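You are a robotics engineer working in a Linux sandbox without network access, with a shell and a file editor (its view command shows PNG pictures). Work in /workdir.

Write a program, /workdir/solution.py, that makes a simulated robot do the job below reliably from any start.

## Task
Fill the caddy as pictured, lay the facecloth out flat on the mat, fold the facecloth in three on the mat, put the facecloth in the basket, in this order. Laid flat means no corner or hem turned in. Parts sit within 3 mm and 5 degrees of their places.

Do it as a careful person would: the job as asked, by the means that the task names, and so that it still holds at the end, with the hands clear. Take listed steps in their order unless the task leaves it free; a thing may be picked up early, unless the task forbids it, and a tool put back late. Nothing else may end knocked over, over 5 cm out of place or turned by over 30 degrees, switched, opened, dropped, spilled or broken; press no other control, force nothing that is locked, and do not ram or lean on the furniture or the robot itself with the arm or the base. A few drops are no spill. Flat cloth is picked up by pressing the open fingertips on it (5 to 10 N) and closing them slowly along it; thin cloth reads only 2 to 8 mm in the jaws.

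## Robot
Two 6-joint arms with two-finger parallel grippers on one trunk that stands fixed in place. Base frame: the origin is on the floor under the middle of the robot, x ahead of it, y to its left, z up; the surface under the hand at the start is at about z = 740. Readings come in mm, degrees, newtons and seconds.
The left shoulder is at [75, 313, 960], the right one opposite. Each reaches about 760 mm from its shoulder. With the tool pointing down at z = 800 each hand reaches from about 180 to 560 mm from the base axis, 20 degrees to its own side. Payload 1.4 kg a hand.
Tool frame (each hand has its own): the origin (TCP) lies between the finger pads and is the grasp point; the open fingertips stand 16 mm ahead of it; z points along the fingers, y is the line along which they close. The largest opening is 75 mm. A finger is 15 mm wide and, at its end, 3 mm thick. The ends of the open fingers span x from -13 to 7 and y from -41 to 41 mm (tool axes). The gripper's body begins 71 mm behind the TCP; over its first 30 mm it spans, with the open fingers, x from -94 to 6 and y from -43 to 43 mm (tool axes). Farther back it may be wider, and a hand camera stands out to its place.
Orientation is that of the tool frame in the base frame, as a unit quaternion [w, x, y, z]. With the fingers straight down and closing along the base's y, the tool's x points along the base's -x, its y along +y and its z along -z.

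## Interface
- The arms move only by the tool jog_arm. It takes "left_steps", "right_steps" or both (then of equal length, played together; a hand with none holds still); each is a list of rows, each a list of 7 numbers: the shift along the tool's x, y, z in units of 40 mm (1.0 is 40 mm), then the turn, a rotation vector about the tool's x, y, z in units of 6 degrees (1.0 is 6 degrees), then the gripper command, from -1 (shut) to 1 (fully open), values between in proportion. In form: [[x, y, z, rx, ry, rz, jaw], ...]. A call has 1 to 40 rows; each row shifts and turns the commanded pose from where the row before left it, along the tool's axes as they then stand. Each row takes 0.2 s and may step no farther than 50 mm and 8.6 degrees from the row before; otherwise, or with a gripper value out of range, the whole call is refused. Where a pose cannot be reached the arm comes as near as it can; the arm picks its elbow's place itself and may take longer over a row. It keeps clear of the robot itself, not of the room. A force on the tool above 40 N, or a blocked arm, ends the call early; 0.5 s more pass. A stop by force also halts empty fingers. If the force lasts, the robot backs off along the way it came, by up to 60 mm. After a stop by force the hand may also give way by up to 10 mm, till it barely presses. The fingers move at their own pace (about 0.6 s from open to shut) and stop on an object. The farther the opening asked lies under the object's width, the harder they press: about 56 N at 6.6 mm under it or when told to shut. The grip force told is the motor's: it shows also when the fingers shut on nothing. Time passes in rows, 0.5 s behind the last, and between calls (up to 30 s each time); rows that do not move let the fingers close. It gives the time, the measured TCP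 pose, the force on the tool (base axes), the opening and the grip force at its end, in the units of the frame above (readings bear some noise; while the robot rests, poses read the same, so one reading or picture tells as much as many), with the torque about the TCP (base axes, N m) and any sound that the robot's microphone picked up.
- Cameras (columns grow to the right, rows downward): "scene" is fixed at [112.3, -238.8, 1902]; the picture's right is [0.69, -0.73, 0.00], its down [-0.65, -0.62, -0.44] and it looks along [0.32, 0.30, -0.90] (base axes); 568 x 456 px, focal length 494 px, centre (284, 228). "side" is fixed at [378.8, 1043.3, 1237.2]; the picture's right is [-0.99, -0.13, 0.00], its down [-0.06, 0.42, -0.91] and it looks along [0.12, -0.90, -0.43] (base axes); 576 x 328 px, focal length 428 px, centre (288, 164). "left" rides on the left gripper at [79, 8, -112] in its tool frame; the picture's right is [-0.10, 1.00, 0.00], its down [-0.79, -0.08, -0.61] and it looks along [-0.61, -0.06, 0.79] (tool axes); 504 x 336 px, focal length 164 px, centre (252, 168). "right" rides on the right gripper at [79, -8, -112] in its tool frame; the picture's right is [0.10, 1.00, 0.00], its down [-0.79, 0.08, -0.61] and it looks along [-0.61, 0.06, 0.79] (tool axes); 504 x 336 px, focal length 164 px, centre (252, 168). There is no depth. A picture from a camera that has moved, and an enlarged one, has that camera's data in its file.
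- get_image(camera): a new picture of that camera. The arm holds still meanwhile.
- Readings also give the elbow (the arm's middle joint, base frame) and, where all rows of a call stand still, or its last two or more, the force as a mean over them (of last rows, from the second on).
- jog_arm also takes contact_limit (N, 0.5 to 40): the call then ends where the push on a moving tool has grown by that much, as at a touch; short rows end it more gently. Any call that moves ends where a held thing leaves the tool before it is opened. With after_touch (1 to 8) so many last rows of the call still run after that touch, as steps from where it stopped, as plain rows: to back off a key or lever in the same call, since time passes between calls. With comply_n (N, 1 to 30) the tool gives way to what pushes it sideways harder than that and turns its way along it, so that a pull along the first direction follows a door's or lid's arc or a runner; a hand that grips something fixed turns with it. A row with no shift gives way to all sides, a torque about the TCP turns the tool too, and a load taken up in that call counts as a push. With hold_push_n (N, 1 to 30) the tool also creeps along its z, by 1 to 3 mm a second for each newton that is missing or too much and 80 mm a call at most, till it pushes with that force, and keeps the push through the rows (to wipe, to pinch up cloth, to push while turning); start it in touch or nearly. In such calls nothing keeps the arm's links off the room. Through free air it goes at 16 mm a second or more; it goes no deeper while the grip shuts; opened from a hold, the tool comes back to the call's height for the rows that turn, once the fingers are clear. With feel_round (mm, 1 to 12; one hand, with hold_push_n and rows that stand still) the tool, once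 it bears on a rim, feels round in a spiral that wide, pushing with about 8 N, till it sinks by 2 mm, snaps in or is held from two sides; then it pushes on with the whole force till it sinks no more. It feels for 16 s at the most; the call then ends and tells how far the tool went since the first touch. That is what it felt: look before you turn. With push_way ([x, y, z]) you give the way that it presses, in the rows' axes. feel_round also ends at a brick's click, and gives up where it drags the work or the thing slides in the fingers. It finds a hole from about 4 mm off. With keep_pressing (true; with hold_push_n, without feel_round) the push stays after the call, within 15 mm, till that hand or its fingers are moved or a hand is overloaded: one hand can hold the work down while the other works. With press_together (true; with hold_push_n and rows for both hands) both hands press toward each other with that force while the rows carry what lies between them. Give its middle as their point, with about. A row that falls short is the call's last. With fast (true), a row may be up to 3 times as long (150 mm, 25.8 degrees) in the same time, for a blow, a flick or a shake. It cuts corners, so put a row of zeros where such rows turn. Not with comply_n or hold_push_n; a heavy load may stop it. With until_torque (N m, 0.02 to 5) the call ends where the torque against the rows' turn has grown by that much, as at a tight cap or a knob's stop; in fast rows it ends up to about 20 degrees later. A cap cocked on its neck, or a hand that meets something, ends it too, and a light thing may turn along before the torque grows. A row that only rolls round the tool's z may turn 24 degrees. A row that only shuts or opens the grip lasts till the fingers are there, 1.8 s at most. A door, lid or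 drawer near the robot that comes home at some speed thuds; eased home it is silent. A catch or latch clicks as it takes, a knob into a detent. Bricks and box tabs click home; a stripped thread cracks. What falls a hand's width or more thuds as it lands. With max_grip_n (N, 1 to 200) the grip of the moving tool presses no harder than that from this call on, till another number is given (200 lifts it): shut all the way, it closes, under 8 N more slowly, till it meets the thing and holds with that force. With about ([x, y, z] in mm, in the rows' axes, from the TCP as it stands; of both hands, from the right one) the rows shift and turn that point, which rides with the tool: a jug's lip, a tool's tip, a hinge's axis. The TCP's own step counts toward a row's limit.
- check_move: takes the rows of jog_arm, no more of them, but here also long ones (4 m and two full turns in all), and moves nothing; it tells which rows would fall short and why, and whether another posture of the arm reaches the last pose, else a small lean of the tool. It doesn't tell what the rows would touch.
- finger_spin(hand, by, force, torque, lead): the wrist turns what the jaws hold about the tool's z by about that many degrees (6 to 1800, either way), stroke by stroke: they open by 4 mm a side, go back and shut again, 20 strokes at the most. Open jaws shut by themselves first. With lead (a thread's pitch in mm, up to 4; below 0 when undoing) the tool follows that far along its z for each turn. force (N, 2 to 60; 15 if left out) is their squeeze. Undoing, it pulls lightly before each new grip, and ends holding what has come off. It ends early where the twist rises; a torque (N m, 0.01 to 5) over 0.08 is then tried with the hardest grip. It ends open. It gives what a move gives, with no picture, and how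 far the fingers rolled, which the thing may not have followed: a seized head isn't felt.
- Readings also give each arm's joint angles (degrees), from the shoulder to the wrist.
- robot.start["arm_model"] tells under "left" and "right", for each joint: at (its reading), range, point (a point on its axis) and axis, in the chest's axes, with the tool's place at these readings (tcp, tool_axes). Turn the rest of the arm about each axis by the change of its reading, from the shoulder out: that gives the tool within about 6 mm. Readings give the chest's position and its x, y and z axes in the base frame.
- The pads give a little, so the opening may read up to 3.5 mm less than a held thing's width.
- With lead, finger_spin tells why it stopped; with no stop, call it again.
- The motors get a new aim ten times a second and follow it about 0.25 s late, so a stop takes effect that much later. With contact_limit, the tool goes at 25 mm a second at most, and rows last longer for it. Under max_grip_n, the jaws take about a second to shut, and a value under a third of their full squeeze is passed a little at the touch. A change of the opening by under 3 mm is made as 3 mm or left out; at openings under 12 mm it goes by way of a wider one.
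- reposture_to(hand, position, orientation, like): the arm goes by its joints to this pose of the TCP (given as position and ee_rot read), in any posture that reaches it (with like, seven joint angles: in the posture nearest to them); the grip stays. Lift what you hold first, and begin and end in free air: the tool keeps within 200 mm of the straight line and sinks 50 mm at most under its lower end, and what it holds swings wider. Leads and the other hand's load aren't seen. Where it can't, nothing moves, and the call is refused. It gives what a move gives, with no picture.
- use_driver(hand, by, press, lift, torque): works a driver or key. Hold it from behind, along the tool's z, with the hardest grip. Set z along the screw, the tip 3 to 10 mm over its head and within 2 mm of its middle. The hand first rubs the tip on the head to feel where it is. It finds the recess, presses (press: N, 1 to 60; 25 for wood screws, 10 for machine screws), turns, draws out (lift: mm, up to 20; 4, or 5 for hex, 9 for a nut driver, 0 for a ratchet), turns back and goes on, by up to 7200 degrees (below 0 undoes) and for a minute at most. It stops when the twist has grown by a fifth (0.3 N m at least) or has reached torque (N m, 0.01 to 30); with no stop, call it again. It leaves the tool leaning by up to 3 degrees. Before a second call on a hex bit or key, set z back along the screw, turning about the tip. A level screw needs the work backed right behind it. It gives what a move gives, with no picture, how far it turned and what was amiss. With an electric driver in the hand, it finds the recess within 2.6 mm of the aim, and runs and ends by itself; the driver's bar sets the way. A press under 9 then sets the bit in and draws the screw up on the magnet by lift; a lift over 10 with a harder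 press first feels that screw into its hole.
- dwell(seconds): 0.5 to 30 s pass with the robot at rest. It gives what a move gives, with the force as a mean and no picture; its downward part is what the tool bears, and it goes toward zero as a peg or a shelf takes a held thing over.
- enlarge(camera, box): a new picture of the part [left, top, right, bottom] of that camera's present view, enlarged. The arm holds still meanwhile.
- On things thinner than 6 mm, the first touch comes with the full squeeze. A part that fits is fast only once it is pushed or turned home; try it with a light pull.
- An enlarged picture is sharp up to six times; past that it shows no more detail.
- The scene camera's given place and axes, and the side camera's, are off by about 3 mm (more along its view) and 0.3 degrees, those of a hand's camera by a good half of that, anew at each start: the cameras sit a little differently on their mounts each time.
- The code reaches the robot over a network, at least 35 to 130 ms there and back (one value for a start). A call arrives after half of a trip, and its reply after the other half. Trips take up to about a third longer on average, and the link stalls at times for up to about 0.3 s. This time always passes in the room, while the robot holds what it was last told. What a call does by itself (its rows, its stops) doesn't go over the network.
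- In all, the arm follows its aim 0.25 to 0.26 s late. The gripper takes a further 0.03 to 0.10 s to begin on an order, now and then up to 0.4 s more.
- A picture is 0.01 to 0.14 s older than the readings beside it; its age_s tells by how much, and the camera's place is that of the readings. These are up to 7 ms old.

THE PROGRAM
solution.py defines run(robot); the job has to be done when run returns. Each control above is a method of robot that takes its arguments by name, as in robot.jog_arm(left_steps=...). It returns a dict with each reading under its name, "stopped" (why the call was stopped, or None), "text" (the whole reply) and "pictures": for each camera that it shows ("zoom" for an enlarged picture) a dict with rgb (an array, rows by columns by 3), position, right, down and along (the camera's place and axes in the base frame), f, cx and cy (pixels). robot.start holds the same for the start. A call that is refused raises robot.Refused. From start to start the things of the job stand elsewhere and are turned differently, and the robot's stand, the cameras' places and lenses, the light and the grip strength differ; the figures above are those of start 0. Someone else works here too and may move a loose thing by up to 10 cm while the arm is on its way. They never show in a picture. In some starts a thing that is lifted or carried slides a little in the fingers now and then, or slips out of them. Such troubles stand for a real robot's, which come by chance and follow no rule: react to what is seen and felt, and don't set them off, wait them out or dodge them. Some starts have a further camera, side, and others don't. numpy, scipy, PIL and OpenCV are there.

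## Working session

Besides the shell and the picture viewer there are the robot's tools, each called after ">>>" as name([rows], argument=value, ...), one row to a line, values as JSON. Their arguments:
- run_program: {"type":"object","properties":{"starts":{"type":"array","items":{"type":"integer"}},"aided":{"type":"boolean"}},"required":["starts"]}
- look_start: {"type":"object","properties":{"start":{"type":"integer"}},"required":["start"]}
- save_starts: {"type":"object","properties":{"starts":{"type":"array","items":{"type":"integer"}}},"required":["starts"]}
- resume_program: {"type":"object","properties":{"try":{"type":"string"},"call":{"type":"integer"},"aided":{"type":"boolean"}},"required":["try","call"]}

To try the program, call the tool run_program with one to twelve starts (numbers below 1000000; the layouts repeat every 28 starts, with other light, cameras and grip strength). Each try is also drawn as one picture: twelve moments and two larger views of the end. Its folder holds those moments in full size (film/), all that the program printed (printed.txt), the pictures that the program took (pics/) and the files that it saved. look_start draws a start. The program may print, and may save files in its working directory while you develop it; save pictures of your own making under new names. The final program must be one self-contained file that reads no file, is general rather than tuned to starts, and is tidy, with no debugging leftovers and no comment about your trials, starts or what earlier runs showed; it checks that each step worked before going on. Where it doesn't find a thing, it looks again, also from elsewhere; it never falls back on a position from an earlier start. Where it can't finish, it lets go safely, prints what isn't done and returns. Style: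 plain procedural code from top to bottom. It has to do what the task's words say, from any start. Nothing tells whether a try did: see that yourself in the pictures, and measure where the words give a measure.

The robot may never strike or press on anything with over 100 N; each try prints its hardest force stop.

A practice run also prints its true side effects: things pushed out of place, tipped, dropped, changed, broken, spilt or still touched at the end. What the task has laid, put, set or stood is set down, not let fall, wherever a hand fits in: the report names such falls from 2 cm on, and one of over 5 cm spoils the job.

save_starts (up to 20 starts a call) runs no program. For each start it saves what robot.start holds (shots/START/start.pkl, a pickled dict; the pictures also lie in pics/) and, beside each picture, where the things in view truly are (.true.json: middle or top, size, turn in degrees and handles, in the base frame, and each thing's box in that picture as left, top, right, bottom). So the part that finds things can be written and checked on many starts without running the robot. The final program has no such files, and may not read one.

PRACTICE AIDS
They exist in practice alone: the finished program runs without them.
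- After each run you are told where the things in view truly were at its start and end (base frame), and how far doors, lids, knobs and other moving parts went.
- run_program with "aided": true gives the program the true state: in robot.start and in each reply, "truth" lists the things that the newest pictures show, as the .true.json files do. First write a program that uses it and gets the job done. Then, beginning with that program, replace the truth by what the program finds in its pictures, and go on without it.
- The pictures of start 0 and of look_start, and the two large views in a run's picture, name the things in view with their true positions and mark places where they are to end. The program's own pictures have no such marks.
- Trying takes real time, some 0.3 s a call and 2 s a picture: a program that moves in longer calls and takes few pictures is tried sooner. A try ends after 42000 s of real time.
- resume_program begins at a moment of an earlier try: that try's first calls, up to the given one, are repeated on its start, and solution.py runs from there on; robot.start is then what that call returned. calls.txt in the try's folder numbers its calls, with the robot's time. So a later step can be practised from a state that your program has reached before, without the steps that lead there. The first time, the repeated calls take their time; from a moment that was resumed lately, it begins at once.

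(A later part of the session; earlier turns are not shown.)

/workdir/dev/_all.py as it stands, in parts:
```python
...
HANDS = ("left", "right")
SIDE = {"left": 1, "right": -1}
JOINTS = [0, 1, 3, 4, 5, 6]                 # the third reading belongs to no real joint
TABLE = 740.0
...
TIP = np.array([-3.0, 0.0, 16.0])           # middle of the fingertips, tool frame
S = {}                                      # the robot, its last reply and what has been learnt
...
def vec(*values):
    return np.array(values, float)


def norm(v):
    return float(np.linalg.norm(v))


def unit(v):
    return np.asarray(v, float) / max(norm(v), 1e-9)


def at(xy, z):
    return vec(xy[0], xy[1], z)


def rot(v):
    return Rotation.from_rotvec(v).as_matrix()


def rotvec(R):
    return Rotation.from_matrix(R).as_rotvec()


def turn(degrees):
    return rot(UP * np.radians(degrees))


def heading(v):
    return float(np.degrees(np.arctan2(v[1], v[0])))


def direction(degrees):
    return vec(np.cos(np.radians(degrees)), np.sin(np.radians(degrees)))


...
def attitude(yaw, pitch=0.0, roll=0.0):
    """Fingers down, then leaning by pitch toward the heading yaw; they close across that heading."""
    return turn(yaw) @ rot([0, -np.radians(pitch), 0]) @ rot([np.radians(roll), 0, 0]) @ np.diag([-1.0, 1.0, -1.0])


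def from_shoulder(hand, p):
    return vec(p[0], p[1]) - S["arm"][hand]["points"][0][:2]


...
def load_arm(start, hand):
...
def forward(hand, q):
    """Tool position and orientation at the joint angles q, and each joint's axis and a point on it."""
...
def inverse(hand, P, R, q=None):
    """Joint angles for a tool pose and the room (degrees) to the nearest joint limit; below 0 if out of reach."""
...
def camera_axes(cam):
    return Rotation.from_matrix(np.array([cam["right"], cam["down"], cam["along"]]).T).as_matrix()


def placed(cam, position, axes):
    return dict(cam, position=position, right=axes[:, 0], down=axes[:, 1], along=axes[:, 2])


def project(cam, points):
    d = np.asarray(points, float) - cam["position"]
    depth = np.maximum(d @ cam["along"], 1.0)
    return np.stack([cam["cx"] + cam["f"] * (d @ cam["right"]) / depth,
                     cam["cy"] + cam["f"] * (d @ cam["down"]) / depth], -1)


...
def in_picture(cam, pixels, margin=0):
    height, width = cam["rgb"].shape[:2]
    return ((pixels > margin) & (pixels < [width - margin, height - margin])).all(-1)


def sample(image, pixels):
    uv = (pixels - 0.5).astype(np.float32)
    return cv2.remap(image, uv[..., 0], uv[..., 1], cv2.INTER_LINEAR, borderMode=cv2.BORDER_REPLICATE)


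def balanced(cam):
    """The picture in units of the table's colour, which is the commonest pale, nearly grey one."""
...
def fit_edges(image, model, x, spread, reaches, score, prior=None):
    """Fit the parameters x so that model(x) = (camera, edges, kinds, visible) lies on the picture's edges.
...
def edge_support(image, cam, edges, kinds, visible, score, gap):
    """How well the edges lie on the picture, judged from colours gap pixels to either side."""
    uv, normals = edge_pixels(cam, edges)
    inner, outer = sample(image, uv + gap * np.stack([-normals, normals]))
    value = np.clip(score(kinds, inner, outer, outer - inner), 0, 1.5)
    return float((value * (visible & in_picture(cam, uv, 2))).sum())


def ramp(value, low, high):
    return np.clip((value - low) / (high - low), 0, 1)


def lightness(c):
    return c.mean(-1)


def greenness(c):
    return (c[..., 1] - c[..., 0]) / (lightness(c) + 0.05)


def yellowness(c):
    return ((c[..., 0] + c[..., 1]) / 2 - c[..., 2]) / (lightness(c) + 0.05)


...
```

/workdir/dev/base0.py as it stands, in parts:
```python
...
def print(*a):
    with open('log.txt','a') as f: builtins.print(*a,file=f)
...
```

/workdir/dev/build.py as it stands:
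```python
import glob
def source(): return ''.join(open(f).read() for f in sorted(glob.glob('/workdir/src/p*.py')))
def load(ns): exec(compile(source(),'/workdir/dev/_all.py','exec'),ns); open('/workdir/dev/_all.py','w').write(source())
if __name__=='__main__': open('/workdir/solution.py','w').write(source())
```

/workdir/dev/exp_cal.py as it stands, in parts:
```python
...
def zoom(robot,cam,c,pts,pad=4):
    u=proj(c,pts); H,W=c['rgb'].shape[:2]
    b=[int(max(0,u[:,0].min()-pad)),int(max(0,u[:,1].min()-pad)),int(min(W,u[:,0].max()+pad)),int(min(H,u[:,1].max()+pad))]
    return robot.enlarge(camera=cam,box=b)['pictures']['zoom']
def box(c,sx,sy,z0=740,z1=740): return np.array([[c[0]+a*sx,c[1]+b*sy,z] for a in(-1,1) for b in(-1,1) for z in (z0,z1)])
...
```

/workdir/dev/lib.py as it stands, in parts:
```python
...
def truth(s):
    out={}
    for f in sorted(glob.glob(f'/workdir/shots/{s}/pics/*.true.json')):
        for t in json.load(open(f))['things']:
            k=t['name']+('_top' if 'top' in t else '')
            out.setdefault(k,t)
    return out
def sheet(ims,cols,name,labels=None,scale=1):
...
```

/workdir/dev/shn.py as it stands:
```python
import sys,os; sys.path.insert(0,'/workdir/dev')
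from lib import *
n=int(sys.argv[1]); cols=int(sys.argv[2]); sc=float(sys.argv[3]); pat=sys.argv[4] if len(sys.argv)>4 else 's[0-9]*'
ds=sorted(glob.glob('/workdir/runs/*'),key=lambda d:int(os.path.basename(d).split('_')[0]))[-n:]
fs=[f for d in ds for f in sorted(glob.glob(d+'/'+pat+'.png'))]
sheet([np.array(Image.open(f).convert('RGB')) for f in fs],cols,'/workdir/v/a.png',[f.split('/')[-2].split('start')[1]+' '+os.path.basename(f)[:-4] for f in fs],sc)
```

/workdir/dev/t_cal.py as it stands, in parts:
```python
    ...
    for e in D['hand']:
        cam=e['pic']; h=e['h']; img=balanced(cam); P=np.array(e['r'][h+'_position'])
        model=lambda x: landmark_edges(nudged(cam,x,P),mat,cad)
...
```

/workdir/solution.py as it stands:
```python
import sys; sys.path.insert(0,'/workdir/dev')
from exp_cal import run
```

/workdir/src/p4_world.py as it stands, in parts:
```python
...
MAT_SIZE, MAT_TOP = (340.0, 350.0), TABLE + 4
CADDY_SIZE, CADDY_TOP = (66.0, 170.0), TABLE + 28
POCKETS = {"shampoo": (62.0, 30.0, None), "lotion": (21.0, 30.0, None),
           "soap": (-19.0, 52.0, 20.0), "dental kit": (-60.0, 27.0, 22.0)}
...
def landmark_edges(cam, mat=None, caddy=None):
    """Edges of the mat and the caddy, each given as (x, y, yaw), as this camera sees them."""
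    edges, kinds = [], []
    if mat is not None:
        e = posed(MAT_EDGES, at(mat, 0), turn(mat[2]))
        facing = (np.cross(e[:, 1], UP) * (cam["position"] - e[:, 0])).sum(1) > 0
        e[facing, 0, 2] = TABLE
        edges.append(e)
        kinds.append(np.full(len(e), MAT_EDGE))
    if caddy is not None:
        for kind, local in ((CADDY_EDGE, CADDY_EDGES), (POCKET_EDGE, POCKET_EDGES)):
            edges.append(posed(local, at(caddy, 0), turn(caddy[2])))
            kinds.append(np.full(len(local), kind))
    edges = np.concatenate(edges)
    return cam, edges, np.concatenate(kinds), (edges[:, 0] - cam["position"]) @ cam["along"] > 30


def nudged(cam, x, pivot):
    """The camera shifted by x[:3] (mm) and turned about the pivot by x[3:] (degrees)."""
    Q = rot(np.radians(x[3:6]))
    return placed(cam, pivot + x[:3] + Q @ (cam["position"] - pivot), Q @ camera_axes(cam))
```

```bash
cd /workdir; cat > src/p2_moves.py <<'E'


# ---------------------------------------------------------------- where the hands truly are

# What lies between the readings and the truth: joint offsets, shift and tilt of the arm's base,
# shift and tilt of the hand camera on its mount.
ERROR_MEAN = np.r_[np.zeros(10), -1.0, np.zeros(6)]
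ERROR_SPREAD = vec(0.7, 1.2, 1.2, 1.8, 1.8, 1.8, 7, 4, 4, 0.25, 0.4, 1.7, 1.7, 1.7, 0.2, 0.2, 0.2)
CAMERA_MOUNT = vec(79, 0, -112)
FRICTION = vec(0.2, 0.75, 0.75, 0.65, 0.45, 0.38)       # degrees by which each joint trails its command


def reading(hand):
    reply = S["reply"]
    return np.array(reply[hand + "_position"]), Rotation.from_quat(np.roll(reply[hand + "_ee_rot"], -1)).as_matrix()


def angles(hand):
    return inverse(hand, *reading(hand), np.array(S["reply"][hand + "_joint angles"])[JOINTS])[0]


def opening(hand):
    return S["reply"][hand + "_grip_width"]


def error_terms(hand, q, camera=False):
    """How each error shifts (mm) and turns (degrees) the tool, or its camera, about the TCP."""
    P, R, axes, points = forward(hand, q)

    def turning(about, pivots):
        return np.r_[np.radians(np.cross(about, P - pivots)).T, about.T]

    def shifting(ways):
        return np.r_[ways, np.zeros((3, 3))]

    mount = np.c_[shifting(R), turning(R.T, P + R @ CAMERA_MOUNT)]
    return np.c_[turning(axes, points), shifting(np.eye(3)), turning(np.eye(3)[:2], points[0]), mount * camera]


def hand_error(hand, q, camera=False):
    information, weighted = S["errors"][hand]
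    return error_terms(hand, q, camera) @ np.linalg.solve(information, weighted)


def learn_error(hand, q, seen, covariance):
    terms = error_terms(hand, q, camera=True)
    weight = np.linalg.inv(covariance + np.diag([0.8] * 3 + [0.15] * 3) ** 2)
    information, weighted = S["errors"][hand]
    S["errors"][hand] = information + terms.T @ weight @ terms, weighted + terms.T @ weight @ seen


def tool_pose(hand):
    P, R = reading(hand)
    error = hand_error(hand, angles(hand))
    return P + error[:3], rot(np.radians(error[3:])) @ R


def solve(hand, P, R, q=None):
    """The joint readings at which the tool truly has this pose, and the room to the joint limits."""
    q, room = inverse(hand, P, R, q)
    for _ in range(2):
        error = hand_error(hand, q)
        q, room = inverse(hand, P - error[:3], rot(-np.radians(error[3:])) @ R, q)
    return q, room


def reachable(hand, poses, room=5.0):
    return all(solve(hand, P, R)[1] >= room for P, R in poses)


# ---------------------------------------------------------------- moving

def begin(robot):
    S.update(robot=robot, reply=robot.start, arm={}, errors={}, aim={}, jaw={}, lag={})
    for hand in HANDS:
        S["arm"][hand] = load_arm(robot.start, hand)
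        S["errors"][hand] = np.diag(ERROR_SPREAD ** -2), ERROR_MEAN / ERROR_SPREAD ** 2
        S["aim"][hand] = angles(hand)
        S["jaw"][hand] = 75.0
        S["lag"][hand] = np.array([-0.7 * FRICTION, 0.7 * FRICTION])


def send(tracks, jaws=None, **options):
    """Play rows that lead each hand through its list of joint aims. Returns why it stopped early, or None."""
    S["jaw"].update(jaws or {})
    count = max(len(track) for track in tracks.values())
    for first in range(0, count, 40):
        steps, played = {}, {}
        for hand, track in tracks.items():
            played[hand] = [S["aim"][hand]] + list(track[first:first + 40])
            poses = [forward(hand, q)[:2] for q in played[hand]]
            jaw = float(np.clip(S["jaw"][hand] / 37.5 - 1, -1, 1))
            steps[hand + "_steps"] = [[*map(float, R0.T @ (P1 - P0) / 40), *map(float, np.degrees(rotvec(R0.T @ R1)) / 6), jaw]
                                      for (P0, R0), (P1, R1) in zip(poses, poses[1:])]
        S["reply"] = S["robot"].jog_arm(**steps, **options)
        stopped = S["reply"]["stopped"]
        for hand, track in played.items():
            q = angles(hand)
            S["aim"][hand] = min(track, key=lambda aim: norm(aim - q)) if stopped else track[-1]
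            if stopped or np.abs(S["aim"][hand] - q).max() > 8:
                S["aim"][hand] = q + np.clip(S["aim"][hand] - q, -FRICTION, FRICTION)
        if stopped:
            return stopped
    return None


def between(hand, q0, q1, count, straight):
    """Joint aims from q0 to q1, with the tool on a straight line or else with the joints turning evenly."""
    shares = np.arange(1, count + 1) / count
    if not straight:
        return [q0 + s * (q1 - q0) for s in shares]
    (P0, R0), (P1, R1) = forward(hand, q0)[:2], forward(hand, q1)[:2]
    return [inverse(hand, P0 + s * (P1 - P0), R0 @ rot(s * rotvec(R0.T @ R1)), q0 + s * (q1 - q0))[0] for s in shares]


def row_length(hand, track, speed):
    poses = [forward(hand, q)[:2] for q in track]
    return max(max(norm(P1 - P0) / min(48, speed * 0.2), np.degrees(norm(rotvec(R0.T @ R1))) / 8.3)
               for (P0, R0), (P1, R1) in zip(poses, poses[1:]))


def move_joints(goals, jaws=None, speed=240, straight=True, still=0, **options):
    """Take the hands through equally long lists of joint aims, in step with each other."""
    tracks = {hand: [S["aim"][hand]] for hand in goals}
    for leg in zip(*goals.values()):
        count, length = 1, 2.0
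        while length > 1:
            parts = {hand: [tracks[hand][-1]] + between(hand, tracks[hand][-1], q, count, straight)
                     for hand, q in zip(goals, leg)}
            length = max(row_length(hand, part, speed) for hand, part in parts.items())
            if length > 1 and count > 60:
                straight = False
            count = int(np.ceil(count * length))
        for hand, part in parts.items():
            tracks[hand] += part[1:]
    return send({hand: track[1:] + track[-1:] * still for hand, track in tracks.items()}, jaws, **options)


def move(paths, jaws=None, **options):
    """Take the hands through equally long lists of true tool poses."""
    return move_joints({hand: [solve(hand, P, R)[0] for P, R in path] for hand, path in paths.items()}, jaws, **options)


def grip(jaws, rows=1, **options):
    return send({hand: [S["aim"][hand]] * rows for hand in jaws}, jaws, **options)


def creep(goals, point=np.zeros(3), speed=60):
    """One short step to true tool poses, with each joint's friction allowed for; point (tool frame) is kept exact."""
    aims, gaps, before = {}, {}, {}
    for hand, (P, R) in goals.items():
        q = before[hand] = angles(hand)
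        lag = S["lag"][hand]
        lag[0], lag[1] = np.minimum(lag[0], S["aim"][hand] - q), np.maximum(lag[1], S["aim"][hand] - q)
        gap = solve(hand, P, R, q)[0] - q
        p, r, axes, points = forward(hand, q)
        lever = np.cross(axes, p + r @ point - points).T
        idle = np.where(np.abs(gap) < [0, 0, 0, 0.3, 0.3, 0.3], gap, 0)
        gap = gap - idle
        gap[:3] += np.linalg.lstsq(lever[:, :3], lever @ idle, rcond=0.05)[0]
        gaps[hand] = np.where(np.abs(gap) > 0.02, gap, 0)
        aims[hand] = [np.where(gaps[hand] != 0, q + gap + np.where(gap > 0, lag[1], lag[0]), S["aim"][hand])]
    stopped = move_joints(aims, speed=speed, straight=False, still=1)
    for hand in goals:
        q = angles(hand)
        for edge, sign in zip(S["lag"][hand], (-1, 1)):
            asked, stuck = sign * gaps[hand] > 0, sign * (q - before[hand]) < 0.03
            edge[asked] = (S["aim"][hand] - q + sign * 0.1 * FRICTION * stuck)[asked]
    return stopped


def settle(goals, tolerance=1.5, tries=4, point=np.zeros(3)):
    """Creep until every hand is at its goal. Returns whether they all are."""
    for attempt in range(tries + 1):
        off = {}
        for hand, (P, R) in goals.items():
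            p, r = tool_pose(hand)
            if norm(P + R @ point - p - r @ point) > tolerance or np.degrees(norm(rotvec(R @ r.T))) > 1.0:
                off[hand] = P, R
        if not off or attempt == tries:
            return not off
        creep(off, point)


def rise(hands, height, **options):
    """Straight up to this height, the fingers leaning outward as far as the arm needs."""
    paths = {}
    for hand in hands:
        P, R = tool_pose(hand)
        if P[2] < height - 10:
            out = unit(from_shoulder(hand, P))
            choices = [(at(P[:2] - back * out, height), rot(np.radians(lean) * vec(out[1], -out[0], 0)) @ R)
                       for back in (0, 20, 40, 80) for lean in (0, 5, 10, 20, 30)]
            paths[hand] = [next((pose for pose in choices if reachable(hand, [pose], 2)), choices[-1])]
    return move(paths, **options) if paths else None


def park(hands=HANDS):
    """Swing the hands out to the sides, where they hide nothing from the scene camera."""
    rise(hands, 880)
    rest = vec(-75, 5, 104, 62, 90, 0)
    away = [hand for hand in hands if np.abs(S["aim"][hand] - rest).max() > 5]
    if away:
        move_joints({hand: [np.r_[S["aim"][hand][0] - 15, rest[1:]], rest] if S["aim"][hand][0] > -40 else [rest] * 2
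                     for hand in away}, straight=False)
E
cat >> src/p4_world.py <<'E'


# ---------------------------------------------------------------- looking

def scene_view(points=None):
    """A new scene picture, enlarged round the points if any are given, with the camera's place put right."""
    if points is None:
        cam = S["robot"].get_image(camera="scene")["pictures"]["scene"]
    else:
        cam = enlarged("scene", S["scene"], points)
    return placed(cam, S["scene"]["position"], camera_axes(S["scene"]))


def enlarged(name, cam, points):
    size = vec(*cam["rgb"].shape[1::-1])
    uv = project(cam, points)
    low = np.clip(uv.min(0) - 3, 0, size - 24)
    high = np.clip(uv.max(0) + 3, low + 24, size)
    return S["robot"].enlarge(camera=name, box=[int(v) for v in (*low, *high)])["pictures"]["zoom"]


def block(centre, half_x, half_y, top=TABLE, yaw=0.0):
    corners = np.array([[a * half_x, b * half_y, z] for a in (-1, 1) for b in (-1, 1) for z in (TABLE, top)])
    return corners @ turn(yaw).T + at(centre, 0)


def level_grid(low, high, z, step):
    x, y = np.meshgrid(np.arange(low[0], high[0], step), np.arange(low[1], high[1], step), indexing="ij")
    return np.stack([x, y, np.full_like(x, z)], -1)


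def from_above(cam, image, grid):
    uv = project(cam, grid)
    return sample(image, uv) * in_picture(cam, uv)[..., None]


def best_matches(evidence, grid, template, half, yaws, count=1):
    """Slide and turn template(x, y), which is 1 where evidence is expected and -1 where not. Gives (score, pose)s."""
    step = grid[1, 0, 0] - grid[0, 0, 0]
    axis = np.arange(-int(half / step), int(half / step) + 1) * step
    x, y = np.meshgrid(axis, axis, indexing="ij")
    found = []
    for yaw in yaws:
        c, s = direction(yaw)
        kernel = template(c * x + s * y, c * y - s * x).astype(np.float32)
        fit = cv2.filter2D(evidence.astype(np.float32), -1, kernel / kernel.clip(0).sum(), borderType=cv2.BORDER_CONSTANT)
        index = np.unravel_index(fit.argmax(), fit.shape)
        found.append((float(fit[index]), vec(*grid[index][:2], yaw)))
    return sorted(found, key=lambda match: -match[0])[:count]


def slab(x, y, size, margin):
    """A template: 1 on a rectangle, -1 on a margin round it."""
    out = np.maximum(np.abs(x) - size[0] / 2, np.abs(y) - size[1] / 2)
    return (out < 0) * 2.0 - (out < margin)


def guess_mat(cam):
    grid = level_grid((150, -500), (900, 500), MAT_TOP, 5)
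    colours = from_above(cam, balanced(cam), grid)
    green = (greenness(colours) > 0.15) & (lightness(colours) < 0.8) & (yellowness(colours) < 0.25)
    score, pose = best_matches(green, grid, lambda x, y: slab(x, y, MAT_SIZE, 30), 290, range(-45, 45, 3))[0]
    return pose if score > 0.3 else None


def fit_mat(cam, guess):
    """The mat's pose and, from its known size, a better place for the camera."""
    def model(x):
        return landmark_edges(nudged(cam, x, cam["position"]), mat=x[6:])

    x, _, found, _ = fit_edges(balanced(cam), model, np.r_[np.zeros(6), guess], [2, 2, 5, 0.2, 0.2, 0.2, 60, 60, 10],
                               [24, 12, 6, 3, 2], landmark_score)
    return (x[6:], model(x)[0]) if found.sum() > 60 else (None, cam)


def guess_caddy(cam):
    def template(x, y):
        shape = slab(x, y, CADDY_SIZE, 12)
        for middle, a, b in POCKETS.values():
            shape[np.hypot(x, y - middle) < a / 2 if b is None else slab(x, y - middle, (a, b), 0) > 0] = -1
        return shape

    grid = level_grid((200, -100), (850, 750), CADDY_TOP, 2.5)
    colours = from_above(cam, balanced(cam), grid)
    stone = ramp(yellowness(colours), 0.1, 0.2) * ramp(greenness(colours), -0.3, -0.15) * ramp(lightness(colours), 0.55, 0.8)
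    return [pose for score, pose in best_matches(stone, grid, template, 110, range(-180, 180, 6), 8) if score > 0.25]


def fit_caddy(cam, guesses):
    image, best, most = balanced(cam), None, 110
    for guess in guesses:
        x, _, found, _ = fit_edges(image, lambda x: landmark_edges(cam, caddy=x), guess, [20, 20, 10],
                                   [16, 8, 4, 2, 2], landmark_score)
        if found.sum() > most:
            best, most = x, found.sum()
    return best


def find_mat():
    S["scene"] = S["robot"].get_image(camera="scene")["pictures"]["scene"]
    guess = guess_mat(S["scene"])
    if guess is not None:
        S["mat"], cam = fit_mat(scene_view(block(guess, 195, 200, yaw=guess[2])), guess)
        S["scene"] = placed(S["scene"], cam["position"], camera_axes(cam))
    return S.get("mat") is not None


def find_caddy():
    guesses = guess_caddy(scene_view())
    S["caddy"] = fit_caddy(scene_view(block(guesses[0], 70, 115, yaw=guesses[0][2])), guesses) if guesses else None
    return S["caddy"] is not None


def hand_view(hand, points=None):
    """A picture from the hand, enlarged round the points if any are given, placed as the arm model has it."""
    P, error = reading(hand)[0], hand_error(hand, angles(hand), camera=True)
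    if points is None:
        cam = S["robot"].get_image(camera=hand)["pictures"][hand]
    else:
        cam = enlarged(hand, nudged(carried_camera(hand), error, P), points)
    return nudged(cam, error, P)


def carried_camera(hand):
    """The hand's camera where the present readings put it."""
    start = S["robot"].start
    cam = start["pictures"][hand]
    P, R = reading(hand)
    Q = R @ Rotation.from_quat(np.roll(start[hand + "_ee_rot"], -1)).as_matrix().T
    return placed(cam, P + Q @ (cam["position"] - start[hand + "_position"]), Q @ camera_axes(cam))


def sight_landmarks(hand, wide=False):
    """Look from the hand, measure where it is from the mat and the caddy, and learn from that."""
    cam = S["robot"].get_image(camera=hand)["pictures"][hand]
    image, P, q = balanced(cam), reading(hand)[0], angles(hand)
    expected = hand_error(hand, q, camera=True)

    def model(x):
        return landmark_edges(nudged(cam, x, P), S["mat"], S.get("caddy"))

    starts = [expected]
    if wide:
        blurred = cv2.GaussianBlur(image, (0, 0), 1.5)
        turns = np.stack(np.meshgrid(*[np.arange(-6, 7, 3.0)] * 3), -1).reshape(-1, 3)
        starts = sorted((expected + np.r_[0, 0, 0, t] for t in turns),
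                        key=lambda x: -edge_support(blurred, *model(x), landmark_score, 4))[:3]
    fits = [fit_edges(image, model, x, [12, 12, 12, 4, 4, 4], [12, 8, 5, 3, 2, 2] if wide else [6, 4, 3, 2, 2],
                      landmark_score, expected) for x in starts]
    x, _, found, covariance = max(fits, key=lambda fit: fit[2].sum())
    if found.sum() >= 90:
        learn_error(hand, q, x, covariance)
    return found.sum() >= 90


def calibrate(hand):
    """Learn the arm's errors by looking at the mat and the caddy from several poses over the table."""
    side, good = SIDE[hand], 0
    views = [(-150, 150, 200, -35, 10), (-40, 20, 170, 25, 28), (-110, 0, 140, -45, 5), (-60, 190, 140, -10, 25)]
    for dx, dy, height, swivel, pitch in views + [(dx - 30, dy + 30, h + 40, 0, p + 10) for dx, dy, h, _, p in views]:
        P = at(S["mat"][:2] + [dx, side * dy], TABLE + height)
        leans = [attitude(heading(from_shoulder(hand, P)) + side * swivel, pitch + more) for more in range(0, 31, 5)]
        R = next((R for R in leans if reachable(hand, [(P, R)])), None)
        if R is not None and good < 4:
            move({hand: [(P, R)]}, straight=False, still=1)
            good += sight_landmarks(hand, wide=good < 2)
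    return good >= 2
E
cat > dev/t_scene.py <<'E'
import sys; sys.path.insert(0,'/workdir/dev')
from lib import *
import build; build.load(globals())
np.set_printoptions(precision=1,suppress=True,linewidth=200)
import time
for s in (1,2,4,6,8,9,11,14,26,27):
    D=pickle.load(open(f'runs/007_start{s}/cal.pkl','rb')); m=truth(s)['mat_top']['top']; mat=vec(m[0],m[1],0); cad=mat+[80,300,0]
    t=time.time(); g=guess_mat(D['scene']); x,cam=fit_mat(D['z_mat'],g)
    pl=lambda c: placed(c,cam['position'],camera_axes(cam))
    gs=guess_caddy(pl(D['scene'])); c=fit_caddy(pl(D['z_caddy']),gs)
    print(s,g-mat,x-mat,gs[0]-cad,c-cad,'rel',turn(-x[2])[:2,:2]@(c-x)[:2],c[2]-x[2],cam['position']-D['scene']['position'],round(time.time()-t,1))
bad=0
for s in range(40):
    d=load(s); m=truth(s)['mat_top']['top']; mat=vec(m[0],m[1],0); cad=mat+[80,300,0]
    g=guess_mat(d['pictures']['scene']); gs=guess_caddy(d['pictures']['scene'])
    if g is None or norm(g-mat)>20 or not gs or min(norm(x-cad) for x in gs)>18: print('start pic',s,g,mat,gs[:2])
E
python3 dev/t_scene.py
```

```text
1 [5. 5. 0.] [5.  3.  0.1] [5.  2.5 0. ] [4.9 3.9 0.2] rel [ 80.3 300.7] 0.08492514667539061 [0.  0.  0.5] 0.4
2 [-10.   5.   0.] [-6.   4.9 -0.1] [-5.  5.  0.] [-5.5  5.5 -0.1] rel [ 79.9 300.7] 0.03010995320411447 [-0.   0.  -0.4] 0.4
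4 [5. 5. 0.] [-0.9  2.3 -0.3] [2.5 2.5 0. ] [ 0.6  2.7 -0.3] rel [ 79.9 300.7] 0.001744030602533253 [0.  0.  6.4] 0.4
6 [-10.   0.   0.] [-3.3 -1.2 -0. ] [-5.  0.  0.] [-2.7  0.1  0. ] rel [ 80.4 301.3] 0.037641375380238505 [-0.   0.   2.8] 0.4
8 [ 5. -5.  0.] [ 5.8 -5.6 -0.2] [ 7.5 -5.   0. ] [ 6.8 -5.4 -0.2] rel [ 79.8 300.5] 0.07741933122294961 [-0.   0.   2.3] 0.4
9 [5. 5. 0.] [2.8 3.9 0.1] [2.5 5.  0. ] [2.4 4.6 0.2] rel [ 80.1 300.6] 0.06462093229160339 [ 0.  0. -0.] 0.4
11 [0. 5. 0.] [6.6 3.5 0.3] [5. 5. 0.] [5.3 4.5 0.4] rel [ 80.2 300.6] 0.06343503330462535 [-0.   0.   1.3] 0.4
14 [ 0. -5.  0.] [ 1.6 -6.4  0.1] [ 0. -5.  0.] [ 1.5 -5.6  0.1] rel [ 80.3 300.7] 0.05421229133640307 [-0.   0.   3.6] 0.4
26 [0. 5. 0.] [-2.7  2.9  0.1] [-2.5  2.5  0. ] [-2.9  3.3  0.1] rel [ 80.2 300.3] 0.018507047911394806 [0.  0.  6.4] 0.4
27 [ 5. 10.  0.] [3.6 7.3 0.2] [2.5 7.5 0. ] [3.1 8.1 0.2] rel [ 80.6 300.5] 0.0207342130801903 [0.  0.  2.9] 0.4
```

```bash
cd /workdir
cat > dev/t_col.py <<'E'
import sys; sys.path.insert(0,'/workdir/dev')
from lib import *
import build; build.load(globals())
np.set_printoptions(precision=2,suppress=True,linewidth=200)
O=pickle.load(open('dev/calfit.pkl','rb'))
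acc={}; ims=[]
for s in (1,2,4,6,8,9,11,14,26,27):
    D=pickle.load(open(f'runs/007_start{s}/cal.pkl','rb')); T=truth(s); m=T['mat_top']['top']; mat=vec(m[0],m[1],0)
    x,cam=fit_mat(D['z_mat'],guess_mat(D['scene']))
    c=placed(D['z_items'],cam['position'],camera_axes(cam)); im=balanced(c)
    W=lambda p: turn(x[2])@(np.array(p)-mat)+at(x,0)
    views=[('scene',c,im,W)]
    for e,o in list(zip(D['hand'],O[s]))[1:16:4]:
        views.append(('hand',nudged(e['pic'],o['x'],o['P']),balanced(e['pic']),lambda p:np.array(p)))
    for kind,c,im,W in views:
      for n,t in T.items():
        if not any(k in n for k in('bottle','soap','dental','caddy')): continue
        p=W(t['centre']); to=unit(at(c['position']-p,0))
        pts={'top':at(p,t['foot_top_z'][1]),'side':at(p,750)+to*10}
        if 'bottle' in n: pts['capside']=at(p,810)+to*9.5; pts['shoulder']=at(p,795)+to*14
        if 'caddy' in n: pts={'top':at(p,768)+[25,40,0]}
        for k,q in pts.items():
            uv=project(c,q)
            if in_picture(c,uv,3) and (kind=='scene' or uv[1]<150): acc.setdefault((n.split()[1],k,kind),[]).append(sample(im,uv[None,None])[0,0])
      if kind=='scene':
        for n in ('orange shampoo bottle','white lotion bottle'):
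            u=project(c,W(T[n]['centre'])).astype(int); ims.append((np.clip(im[max(0,u[1]-30):u[1]+30,max(0,u[0]-30):u[0]+30]*170,0,255)).astype(np.uint8))
for k,v in sorted(acc.items()):
    v=np.array(v); f=lambda a: np.percentile(a,[5,50,95])
    print(k,len(v),'L',f(lightness(v)),'green',f(greenness(v)),'G-B',f((v[:,1]-v[:,2])/(lightness(v)+.05)))
sheet(ims,10,'v/a.png',None,3)
E
python3 dev/t_col.py
```

```text
('caddy', 'top', 'hand') 25 L [0.89 1.01 1.16] green [0.02 0.02 0.07] G-B [0.07 0.14 0.17]
('caddy', 'top', 'scene') 9 L [1.07 1.11 1.19] green [0.02 0.03 0.04] G-B [0.13 0.15 0.15]
('dental', 'side', 'hand') 27 L [0.24 0.35 0.5 ] green [0.11 0.22 0.3 ] G-B [-0.52 -0.43 -0.24]
('dental', 'side', 'scene') 10 L [0.41 0.5  0.73] green [0.08 0.12 0.18] G-B [-0.39 -0.29 -0.22]
('dental', 'top', 'hand') 30 L [0.39 0.65 0.8 ] green [0.2  0.28 0.35] G-B [-0.61 -0.55 -0.48]
('dental', 'top', 'scene') 10 L [0.69 0.73 0.77] green [0.24 0.29 0.3 ] G-B [-0.61 -0.58 -0.53]
('lotion', 'capside', 'hand') 23 L [0.34 0.46 0.6 ] green [-0.29 -0.22 -0.18] G-B [0.38 0.48 0.53]
('lotion', 'capside', 'scene') 10 L [0.5  0.59 0.87] green [-0.2  -0.12 -0.06] G-B [0.12 0.25 0.42]
('lotion', 'shoulder', 'hand') 24 L [0.67 0.8  1.16] green [-0.06 -0.01  0.01] G-B [-0.03  0.01  0.05]
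('lotion', 'shoulder', 'scene') 10 L [0.83 0.97 1.07] green [-0.03 -0.    0.02] G-B [-0.05 -0.01  0.03]
('lotion', 'side', 'hand') 26 L [0.42 0.64 0.78] green [-0.06 -0.01  0.13] G-B [-0.29  0.02  0.07]
('lotion', 'side', 'scene') 10 L [0.65 0.8  0.92] green [-0.03 -0.01  0.01] G-B [-0.    0.02  0.06]
('lotion', 'top', 'hand') 22 L [0.36 0.6  1.2 ] green [-0.23 -0.2   0.01] G-B [0.02 0.44 0.49]
('lotion', 'top', 'scene') 10 L [0.38 0.69 1.17] green [-0.25 -0.2  -0.17] G-B [0.43 0.44 0.49]
('shampoo', 'capside', 'hand') 28 L [0.34 0.45 0.55] green [-0.6  -0.29 -0.25] G-B [0.42 0.51 0.57]
('shampoo', 'capside', 'scene') 10 L [0.38 0.44 0.48] green [-0.69 -0.54 -0.46] G-B [0.44 0.48 0.59]
('shampoo', 'shoulder', 'hand') 28 L [0.34 0.51 0.67] green [-0.8  -0.62 -0.37] G-B [0.19 0.33 0.5 ]
('shampoo', 'shoulder', 'scene') 10 L [0.4  0.55 0.9 ] green [-0.81 -0.36 -0.15] G-B [0.07 0.19 0.47]
('shampoo', 'side', 'hand') 26 L [0.28 0.39 0.75] green [-0.67 -0.52 -0.15] G-B [0.07 0.24 0.31]
('shampoo', 'side', 'scene') 10 L [0.39 0.51 0.69] green [-0.58 -0.39 -0.1 ] G-B [0.06 0.16 0.29]
('shampoo', 'top', 'hand') 28 L [0.36 0.64 1.06] green [-0.24 -0.19 -0.05] G-B [0.36 0.44 0.49]
('shampoo', 'top', 'scene') 10 L [0.42 0.6  1.16] green [-0.25 -0.21 -0.12] G-B [0.41 0.45 0.5 ]
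('soap', 'side', 'hand') 24 L [0.46 0.58 0.81] green [-0.42 -0.31 -0.22] G-B [-0.11 -0.08 -0.01]
('soap', 'side', 'scene') 10 L [0.53 0.72 1.04] green [-0.34 -0.29 -0.08] G-B [-0.15 -0.08 -0.02]
('soap', 'top', 'hand') 24 L [0.65 0.97 1.16] green [-0.39 -0.35 -0.27] G-B [-0.16 -0.14 -0.12]
('soap', 'top', 'scene') 10 L [0.87 1.04 1.16] green [-0.42 -0.37 -0.31] G-B [-0.16 -0.15 -0.14]
```

View /workdir/v/a.png

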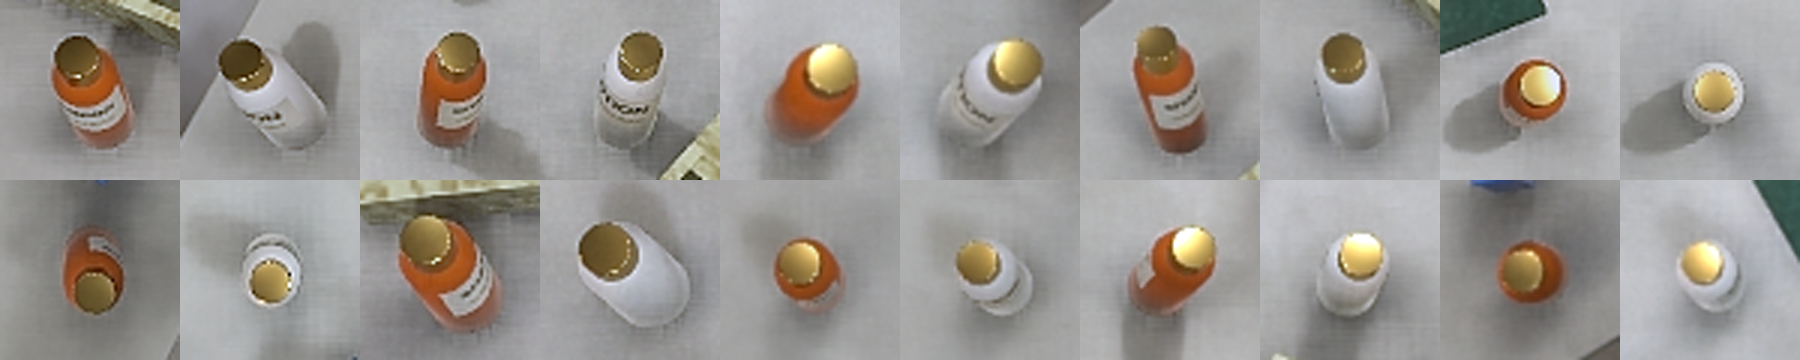

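```bash
cd /workdir; cat > dev/h.py <<'E'
# dev helpers, exec'd into the namespace of the program parts
import os, time, builtins, pickle
from PIL import Image
np.set_printoptions(precision=1,suppress=True,linewidth=200)
START=int(os.getcwd().split('start')[-1].split('_')[0]) if 'start' in os.getcwd() else -1
T0=time.time()
def print(*a):
    with open('log.txt','a') as f: builtins.print(*a,file=f)
def tr(name,r=None):
    for t in (r or S['reply']).get('truth',[]):
        if name in t['name']: return t
def show(h,tag=''):
    r=S['reply']; P,R=tool_pose(h)
    print(tag,h,r['clock'],'P',P,'lag',np.round(S['aim'][h]-angles(h),2).tolist(),'F',r.get(h+'_mean force',r[h+'_wrist_force']),'w',r[h+'_grip_width'],r[h+'_grip_force'],r['stopped'] or '')
def keep(tag,cam):
    S['n']=S.get('n',0)+1
    Image.fromarray(cam['rgb']).save(f"s{S['n']:02d}_{tag}.png")
    pickle.dump(cam,open(f"s{S['n']:02d}_{tag}.pkl",'wb'))
def snap(tag,p,rad,cams=('side',)):
    for cam in cams:
        if cam in HANDS: r=S['robot'].get_image(camera=cam); z=r['pictures'][cam]
        else:
            if 'cams' not in S: S['cams']=dict(S['robot'].start.get('pictures',{}))
            if cam not in S['cams']: S['cams'][cam]=S['robot'].get_image(camera=cam)['pictures'][cam]
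            c=S['cams'][cam]; u=project(c,p); k=c['f']*rad/norm(np.array(p)-c['position'])
            H,W=c['rgb'].shape[:2]
            r=S['robot'].enlarge(camera=cam,box=[int(max(0,u[0]-k)),int(max(0,u[1]-k*H/W)),int(min(W,u[0]+k)),int(min(H,u[1]+k*H/W))]); z=r['pictures']['zoom']
        keep(tag,z)
    t=tr('facecloth',r)
    if t: print(tag,np.array(t['own_corners']).astype(int).tolist(),t['lies_open'],t['top_z'])
    return t
def checkpoint(name):
    r=S['robot'].dwell(seconds=0.5); 
    pickle.dump({k:v for k,v in S.items() if k not in('robot','reply')},open(f'ck_{name}.pkl','wb')); print('CHECKPOINT',name,r['clock'])
def restore(robot,path):
    S.update(pickle.load(open(path,'rb'))); S['robot']=robot; S['reply']=robot.start; S['n']=0
E
cat > dev/head.py <<'E'
import sys; sys.path.insert(0,'/workdir/dev')
import build; build.load(globals())
exec(open('/workdir/dev/h.py').read())
E
python3 - <<'E'
s=open('/workdir/src/p4_world.py').read()
s=s.replace('''    start = S["robot"].start
''','''    start = S["start"]
''')
open('/workdir/src/p4_world.py','w').write(s)
s=open('/workdir/src/p2_moves.py').read()
s=s.replace('S.update(robot=robot, reply=robot.start,','S.update(robot=robot, start=robot.start, reply=robot.start,')
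open('/workdir/src/p2_moves.py','w').write(s)
s=open('/workdir/dev/build.py').read()
s=s.replace("; open('/workdir/dev/_all.py','w').write(source())","")
s=s.replace("def load(ns): exec(compile(source(),'/workdir/dev/_all.py','exec'),ns)","def load(ns):\n    for f in sorted(glob.glob('/workdir/src/p*.py')): exec(compile(open(f).read(),f,'exec'),ns)")
open('/workdir/dev/build.py','w').write(s)
E
cat dev/head.py - > solution.py <<'E'
def run(robot):
    begin(robot); park(); print(find_mat(),find_caddy(),S['mat'],S['caddy'])
    h='left' if START!=3 else 'right'
    print(calibrate(h),S['reply']['clock'],np.linalg.solve(*S['errors'][h]))
    m=S['mat']
    if START==0:
        P=at(m[:2]+[0,60],900)
        for yaw,w in ((0,75),(-90,75),(-90,30)):
            move({h:[(P,attitude(yaw,0))]},{h:w},still=1); settle({h:(P,attitude(yaw,0))}); show(h)
            snap('g',P+[0,0,70],210); snap('g',P+[0,0,20],100)
    else:
        for P,R in ((at(m[:2]+[-100,0],744),attitude(SIDE[h]*-10,10)),(at(m[:2]+[60,SIDE[h]*60],744),attitude(SIDE[h]*-10,33))):
            P=P-R@TIP
            move({h:[(P+[0,0,50],R)]},{h:35},straight=False)
            for dz in (40,34,30,27,27,27,24,24,24):
                creep({h:(P+[0,0,dz],R)}); p,r=tool_pose(h); print(dz,p-P-[0,0,dz],np.degrees(rotvec(r@R.T)),np.round(S['aim'][h]-angles(h),2).tolist())
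            for d in ([1,0,0],[1,0,0],[1,1,0],[1,1,0],[-1,-1,0],[-1,-1,0]):
                creep({h:(P+[0,0,24]+d,R)}); p,r=tool_pose(h); print(d,p-P-[0,0,24]-d,np.degrees(rotvec(r@R.T)))
            for dz in (10,0,-5,-10,-15,-20,-25,-30):
                move({h:[(P+[0,0,dz],R)]},speed=50,still=2); p,r=tool_pose(h); print('press',dz,p-P,np.degrees(rotvec(r@R.T)),np.round(S['aim'][h]-angles(h),2).tolist(),S['reply'][h+'_mean force'])
            move({h:[(P+[0,0,50],R)]})
    print('wall',time.time()-T0)
E
```

```text
(no output)
```

>>> run_program(starts=[0,3], aided=true)

```text
start 0: the program ran to its end; ended at 28 s after 26 calls; force stops 0; side effects: none; picture: runs/008_start0/film.png
truly, at the start (base frame, mm): orange shampoo bottle middle [450.0, 361.0, 778.0], turned -56.0 degrees; white lotion bottle middle [350.0, 526.0, 778.0], turned -179.0 degrees; pink soap pack middle [414.0, 277.0, 764.0], turned -91.0 degrees; blue dental kit middle [365.0, 333.0, 782.0], turned -75.0 degrees; facecloth middle [386.0, -306.0, 758.0], its own corners [[407.0, -306.0, 743.0], [367.0, -394.0, 743.0], [280.0, -412.0, 746.0], [397.0, -166.0, 743.0]], 37% lying open; mat top [470.0, 60.0, 744.0], turned -90.0 degrees; basket top [580.0, -305.0, 744.0], turned -87.0 degrees; basket middle [580.0, -305.0, 756.0], turned -87.0 degrees; onyx caddy middle [550.0, 360.0, 754.0], turned -90.0 degrees
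truly, at the end (base frame, mm): orange shampoo bottle middle [450.0, 361.0, 778.0], turned -56.0 degrees; white lotion bottle middle [350.0, 526.0, 778.0], turned -179.0 degrees; pink soap pack middle [414.0, 277.0, 764.0], turned -91.0 degrees; blue dental kit middle [365.0, 333.0, 782.0], turned -75.0 degrees; facecloth middle [386.0, -306.0, 758.0], its own corners [[407.0, -306.0, 743.0], [367.0, -394.0, 743.0], [280.0, -412.0, 746.0], [397.0, -166.0, 743.0]], 37% lying open; mat top [470.0, 60.0, 744.0], turned -90.0 degrees; basket top [580.0, -305.0, 744.0], turned -87.0 degrees; onyx caddy middle [550.0, 360.0, 754.0], turned -90.0 degrees; spectacle case middle [395.0, -685.0, 753.0], turned -4.0 degrees; perfume middle [475.0, -600.0, 753.0], turned 2.0 degrees; wiring chart middle [811.0, -80.0, 873.0], turned 90.0 degrees; mailer left inner wall middle [422.0, -801.0, 741.0], turned to 0.0 degrees (shut 90.0, open 0.0); mailer left front ear middle [333.0, -879.0, 741.0], turned to -0.0 degrees (shut 90.0, open 0.0)
truly, parts that move: mailer left inner wall turns from 90 (shut) to 0 (open) degrees: 0 at the start, 0 to 0 on the way, 0 at the end; mailer left front ear turns from 90 (shut) to 0 (open) degrees: -0 at the start, -0 to -0 on the way, -0 at the end; mailer left wall top turns from 90 (shut) to 0 (open) degrees: 0 at the start, 0 to 0 on the way, 0 at the end

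start 3: the program ran to its end; ended at 71 s after 63 calls; force stops 0; side effects: none; picture: runs/008_start3/film.png
truly, at the start (base frame, mm): orange shampoo bottle middle [459.0, 168.0, 778.0], turned 37.0 degrees; white lotion bottle middle [309.0, 258.0, 778.0], turned -84.0 degrees; pink soap pack middle [524.0, 387.0, 764.0], turned -178.0 degrees; blue dental kit middle [416.0, 295.0, 782.0], turned -52.0 degrees; facecloth middle [385.0, -406.0, 762.0], its own corners [[390.0, -401.0, 743.0], [404.0, -504.0, 744.0], [407.0, -536.0, 743.0], [311.0, -289.0, 743.0]], 29% lying open; mat top [470.0, -40.0, 744.0], turned -90.0 degrees; basket top [571.0, -462.0, 744.0], turned -94.0 degrees; onyx caddy middle [550.0, 260.0, 754.0], turned -90.0 degrees
truly, at the end (base frame, mm): orange shampoo bottle middle [459.0, 168.0, 778.0], turned 37.0 degrees; white lotion bottle middle [309.0, 258.0, 778.0], turned -84.0 degrees; pink soap pack middle [524.0, 387.0, 764.0], turned -178.0 degrees; blue dental kit middle [416.0, 295.0, 782.0], turned -52.0 degrees; facecloth middle [385.0, -406.0, 762.0], its own corners [[390.0, -401.0, 743.0], [404.0, -504.0, 744.0], [407.0, -536.0, 743.0], [311.0, -289.0, 743.0]], 29% lying open; mat top [470.0, -40.0, 744.0], turned -90.0 degrees; basket top [571.0, -462.0, 744.0], turned -94.0 degrees; wiring chart middle [811.0, -180.0, 873.0], turned 90.0 degrees; basket middle [571.0, -462.0, 756.0], turned -94.0 degrees; onyx caddy middle [550.0, 260.0, 754.0], turned -90.0 degrees
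```

```bash
cd /workdir; cat runs/008_start0/log.txt runs/008_start3/log.txt; python3 dev/shn.py 2 3 1
```

```text
True True [472.4  63.    0. ] [552.7 364.3   0.1]
True 17.8 [ 0.4  0.1  0.7  2.6  1.5 -4.6 14.4 -1.6  0.2 -0.2 -0.6  1.9  0.6 -0.5 -0.1  0.1  0. ]
 left 22.3 P [471.4 122.8 899.9] lag [0.24, 0.56, -0.31, 0.42, -0.52, 0.36] F [-4.6, 2.3, -1.7] w 75.0 0.0 
g [[407, -306, 743], [367, -394, 743], [280, -412, 746], [397, -166, 743]] 0.37 803.0
g [[407, -306, 743], [367, -394, 743], [280, -412, 746], [397, -166, 743]] 0.37 803.0
 left 26.6 P [472.2 123.3 899.5] lag [0.31, -1.18, 0.28, -0.44, 0.05, -0.53] F [3.9, -2.4, 0.6] w 75.0 0.0 
g [[407, -306, 743], [367, -394, 743], [280, -412, 746], [397, -166, 743]] 0.37 803.0
g [[407, -306, 743], [367, -394, 743], [280, -412, 746], [397, -166, 743]] 0.37 803.0
 left 27.8 P [472.9 123.8 899.8] lag [0.1, 0.03, -0.1, 0.12, -0.03, 0.11] F [-3.6, 1.7, -0.9] w 29.6 0.1 
g [[407, -306, 743], [367, -394, 743], [280, -412, 746], [397, -166, 743]] 0.37 803.0
g [[407, -306, 743], [367, -394, 743], [280, -412, 746], [397, -166, 743]] 0.37 803.0
wall 105.06093788146973
True True [471.  -35.1  -0.1] [552.3 265.4  -0.1]
True 17.3 [ 0.6  0.6 -0.2 -0.6  2.7 -1.4 -1.3  9.2 -1.5 -0.1 -0.9  0.8  1.   0.2  0.2 -0.  -0. ]
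40 [-2.7 -1.  -1. ] [ 0.1  0.4 -0.3] [0.25, 0.97, -0.09, -0.33, 0.87, 0.42]
34 [-1.2 -2.6 -2. ] [-0.3  0.6 -0.5] [-0.02, 0.7, -0.63, -0.64, 0.73, 0.43]
30 [1.4 1.9 1.2] [ 0.3 -0.4 -0.3] [0.07, 0.79, 0.09, -0.45, 0.5, 0.33]
27 [-0.2 -0.   0.8] [ 0.1 -0.3 -0.1] [-0.02, 1.15, -0.33, -0.11, 0.49, -0.37]
27 [-1.7 -1.7 -2.6] [-0.5  0.5  0.1] [-0.0, 0.72, -0.57, 0.14, 0.48, -0.13]
27 [-0.4 -0.4 -1.5] [-0.3  0.   0.3] [0.05, -0.75, -0.33, -0.08, 0.41, -0.06]
24 [-0.5 -0.2 -0.3] [-0.2 -0.1  0.2] [0.05, 0.74, -0.46, -0.02, 0.44, -0.19]
24 [-0.4 -0.2 -0.3] [-0.2 -0.1  0.2] [-0.04, 0.73, -0.61, -0.03, 0.44, -0.18]
24 [ 0.5  0.3 -0.3] [-0.2 -0.2  0.1] [-0.03, 0.63, -0.55, -0.02, 0.37, -0.17]
[1, 0, 0] [-0.1  0.7  0.3] [-0.1 -0.3  0.1]
[1, 0, 0] [0.1 0.5 0.2] [ 0.1 -0.2  0.1]
[1, 1, 0] [-0.8 -0.1 -0.1] [-0.1 -0.1  0.3]
[1, 1, 0] [ 0.  -1.1 -0.2] [-0.  -0.1  0. ]
[-1, -1, 0] [1.2 2.  1.1] [ 0.1 -0.1  0.3]
[-1, -1, 0] [ 0.   0.3 -0.1] [-0.2  0.1  0.2]
press 10 [ 1.2  0.9 18.3] [ 0.5 -0.8  0.1] [-0.05, 1.48, -0.43, -0.09, -0.14, 0.04] [-0.13, -0.21, 2.0]
press 0 [-0.2 -0.1  6.5] [ 0.1 -0.4  0.2] [-0.08, 1.16, -0.32, -0.45, -0.16, 0.1] [-0.22, -0.46, 2.01]
press -5 [0.5 0.6 1.6] [ 0.2 -0.6  0.2] [-0.1, 1.2, -0.37, -0.19, -0.2, 0.09] [-0.18, -0.26, 1.77]
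press -10 [0.2 0.6 0.5] [ 0.1 -0.5  0.2] [-0.14, 1.66, -0.13, -1.05, -0.24, 0.05] [-0.95, -1.23, 5.8]
press -15 [0.4 0.4 0.3] [ 0.1 -0.5  0.2] [-0.1, 2.31, 0.02, -1.84, -0.23, 0.09] [-2.58, -1.93, 7.38]
press -20 [-0.   0.8  0. ] [ 0.1 -0.5  0.2] [-0.17, 2.97, 0.1, -2.59, -0.24, 0.02] [-3.08, -2.89, 9.89]
press -25 [-0.   0.7 -0.3] [ 0.1 -0.4  0.2] [-0.12, 3.57, 0.3, -3.48, -0.17, 0.06] [-4.08, -3.58, 13.19]
press -30 [ 0.1  0.4 -0.5] [ 0.1 -0.4  0.2] [-0.07, 4.28, 0.34, -4.22, -0.16, 0.11] [-3.47, -2.89, 15.65]
40 [1.2 0.6 1.1] [ 0.  -0.3 -0.2] [-0.41, 1.02, -0.91, -0.47, 0.65, -0.52]
34 [-1.2 -2.1 -2.6] [-0.6  0.  -0.2] [-0.38, 0.9, 0.06, -0.19, 0.28, -0.3]
30 [-0.  -1.  -0.5] [-0.3  0.2 -0. ] [-0.36, 0.78, -0.72, -0.51, -0.56, -0.23]
27 [0.6 1.5 1.8] [ 0.1 -0.3  0.3] [-0.12, 0.98, 0.05, -0.37, -0.3, -0.18]
27 [ 0.2 -0.4  0.2] [-0.1 -0.2  0.2] [-0.36, 1.05, -0.07, -0.24, -0.44, -0.14]
27 [-0.4  0.5 -0.3] [-0.  -0.2  0.3] [-0.16, 1.08, -0.19, -0.07, -0.35, -0.14]
24 [-1.4 -1.1 -3.3] [-0.3  0.4  0.1] [-0.31, 0.82, -0.82, -0.06, -0.36, -0.19]
24 [-0.2  0.  -0.8] [0.1 0.2 0.2] [-0.08, -1.27, -0.79, -0.07, -0.1, -0.21]
24 [0.6 0.2 1.1] [ 0.2 -0.1  0.4] [-0.04, -1.14, -0.08, 0.02, -0.01, -0.05]
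[1, 0, 0] [0.7 0.3 1.3] [-0.3 -0.3  0.1]
[1, 0, 0] [ 0.6  0.1 -0.1] [ 0.  -0.3  0.2]
[1, 1, 0] [ 0.   0.5 -0.1] [ 0.1  0.1 -0.1]
[1, 1, 0] [ 0.9 -0.2  1.1] [ 0.3  0.1 -0.1]
[-1, -1, 0] [1.5 1.3 1.5] [ 0.3 -0.1 -0.2]
[-1, -1, 0] [1.7 0.8 1.6] [ 0.2 -0.1 -0.1]
press 10 [ 0.4  0.6 15.9] [ 0.2 -0.3  0.1] [-0.02, 0.84, -0.08, -0.41, 0.08, 0.05] [-3.14, -1.73, 1.94]
press 0 [0.7 0.9 7.2] [ 0.2 -0.3  0.1] [-0.03, 0.96, 0.05, -0.67, 0.08, 0.04] [-0.47, 0.0, 1.72]
press -5 [0.9 1.  5. ] [ 0.1 -0.3  0.2] [-0.02, 1.31, 0.17, -1.14, 0.11, 0.16] [-3.24, -1.36, 5.3]
press -10 [0.8 1.1 4.7] [ 0.1 -0.3  0.1] [-0.08, 1.96, 0.26, -1.92, -0.06, 0.03] [-4.01, -1.75, 7.07]
press -15 [0.9 1.2 4.4] [ 0.  -0.3  0.2] [-0.08, 2.61, 0.35, -2.65, -0.02, 0.14] [-5.21, -1.91, 9.44]
press -20 [0.9 1.3 4.2] [-0.1 -0.4  0.1] [-0.14, 3.33, 0.29, -3.25, -0.2, 0.13] [-7.04, -3.18, 11.64]
press -25 [0.7 1.9 4.1] [-0.1 -0.4  0.1] [-0.22, 4.04, 0.32, -3.99, -0.24, 0.06] [-7.98, -3.95, 14.68]
press -30 [0.7 1.8 3.9] [-0.1 -0.4  0.1] [-0.2, 4.76, 0.28, -4.68, -0.23, 0.07] [-9.98, -4.57, 17.02]
wall 216.72629165649414
```

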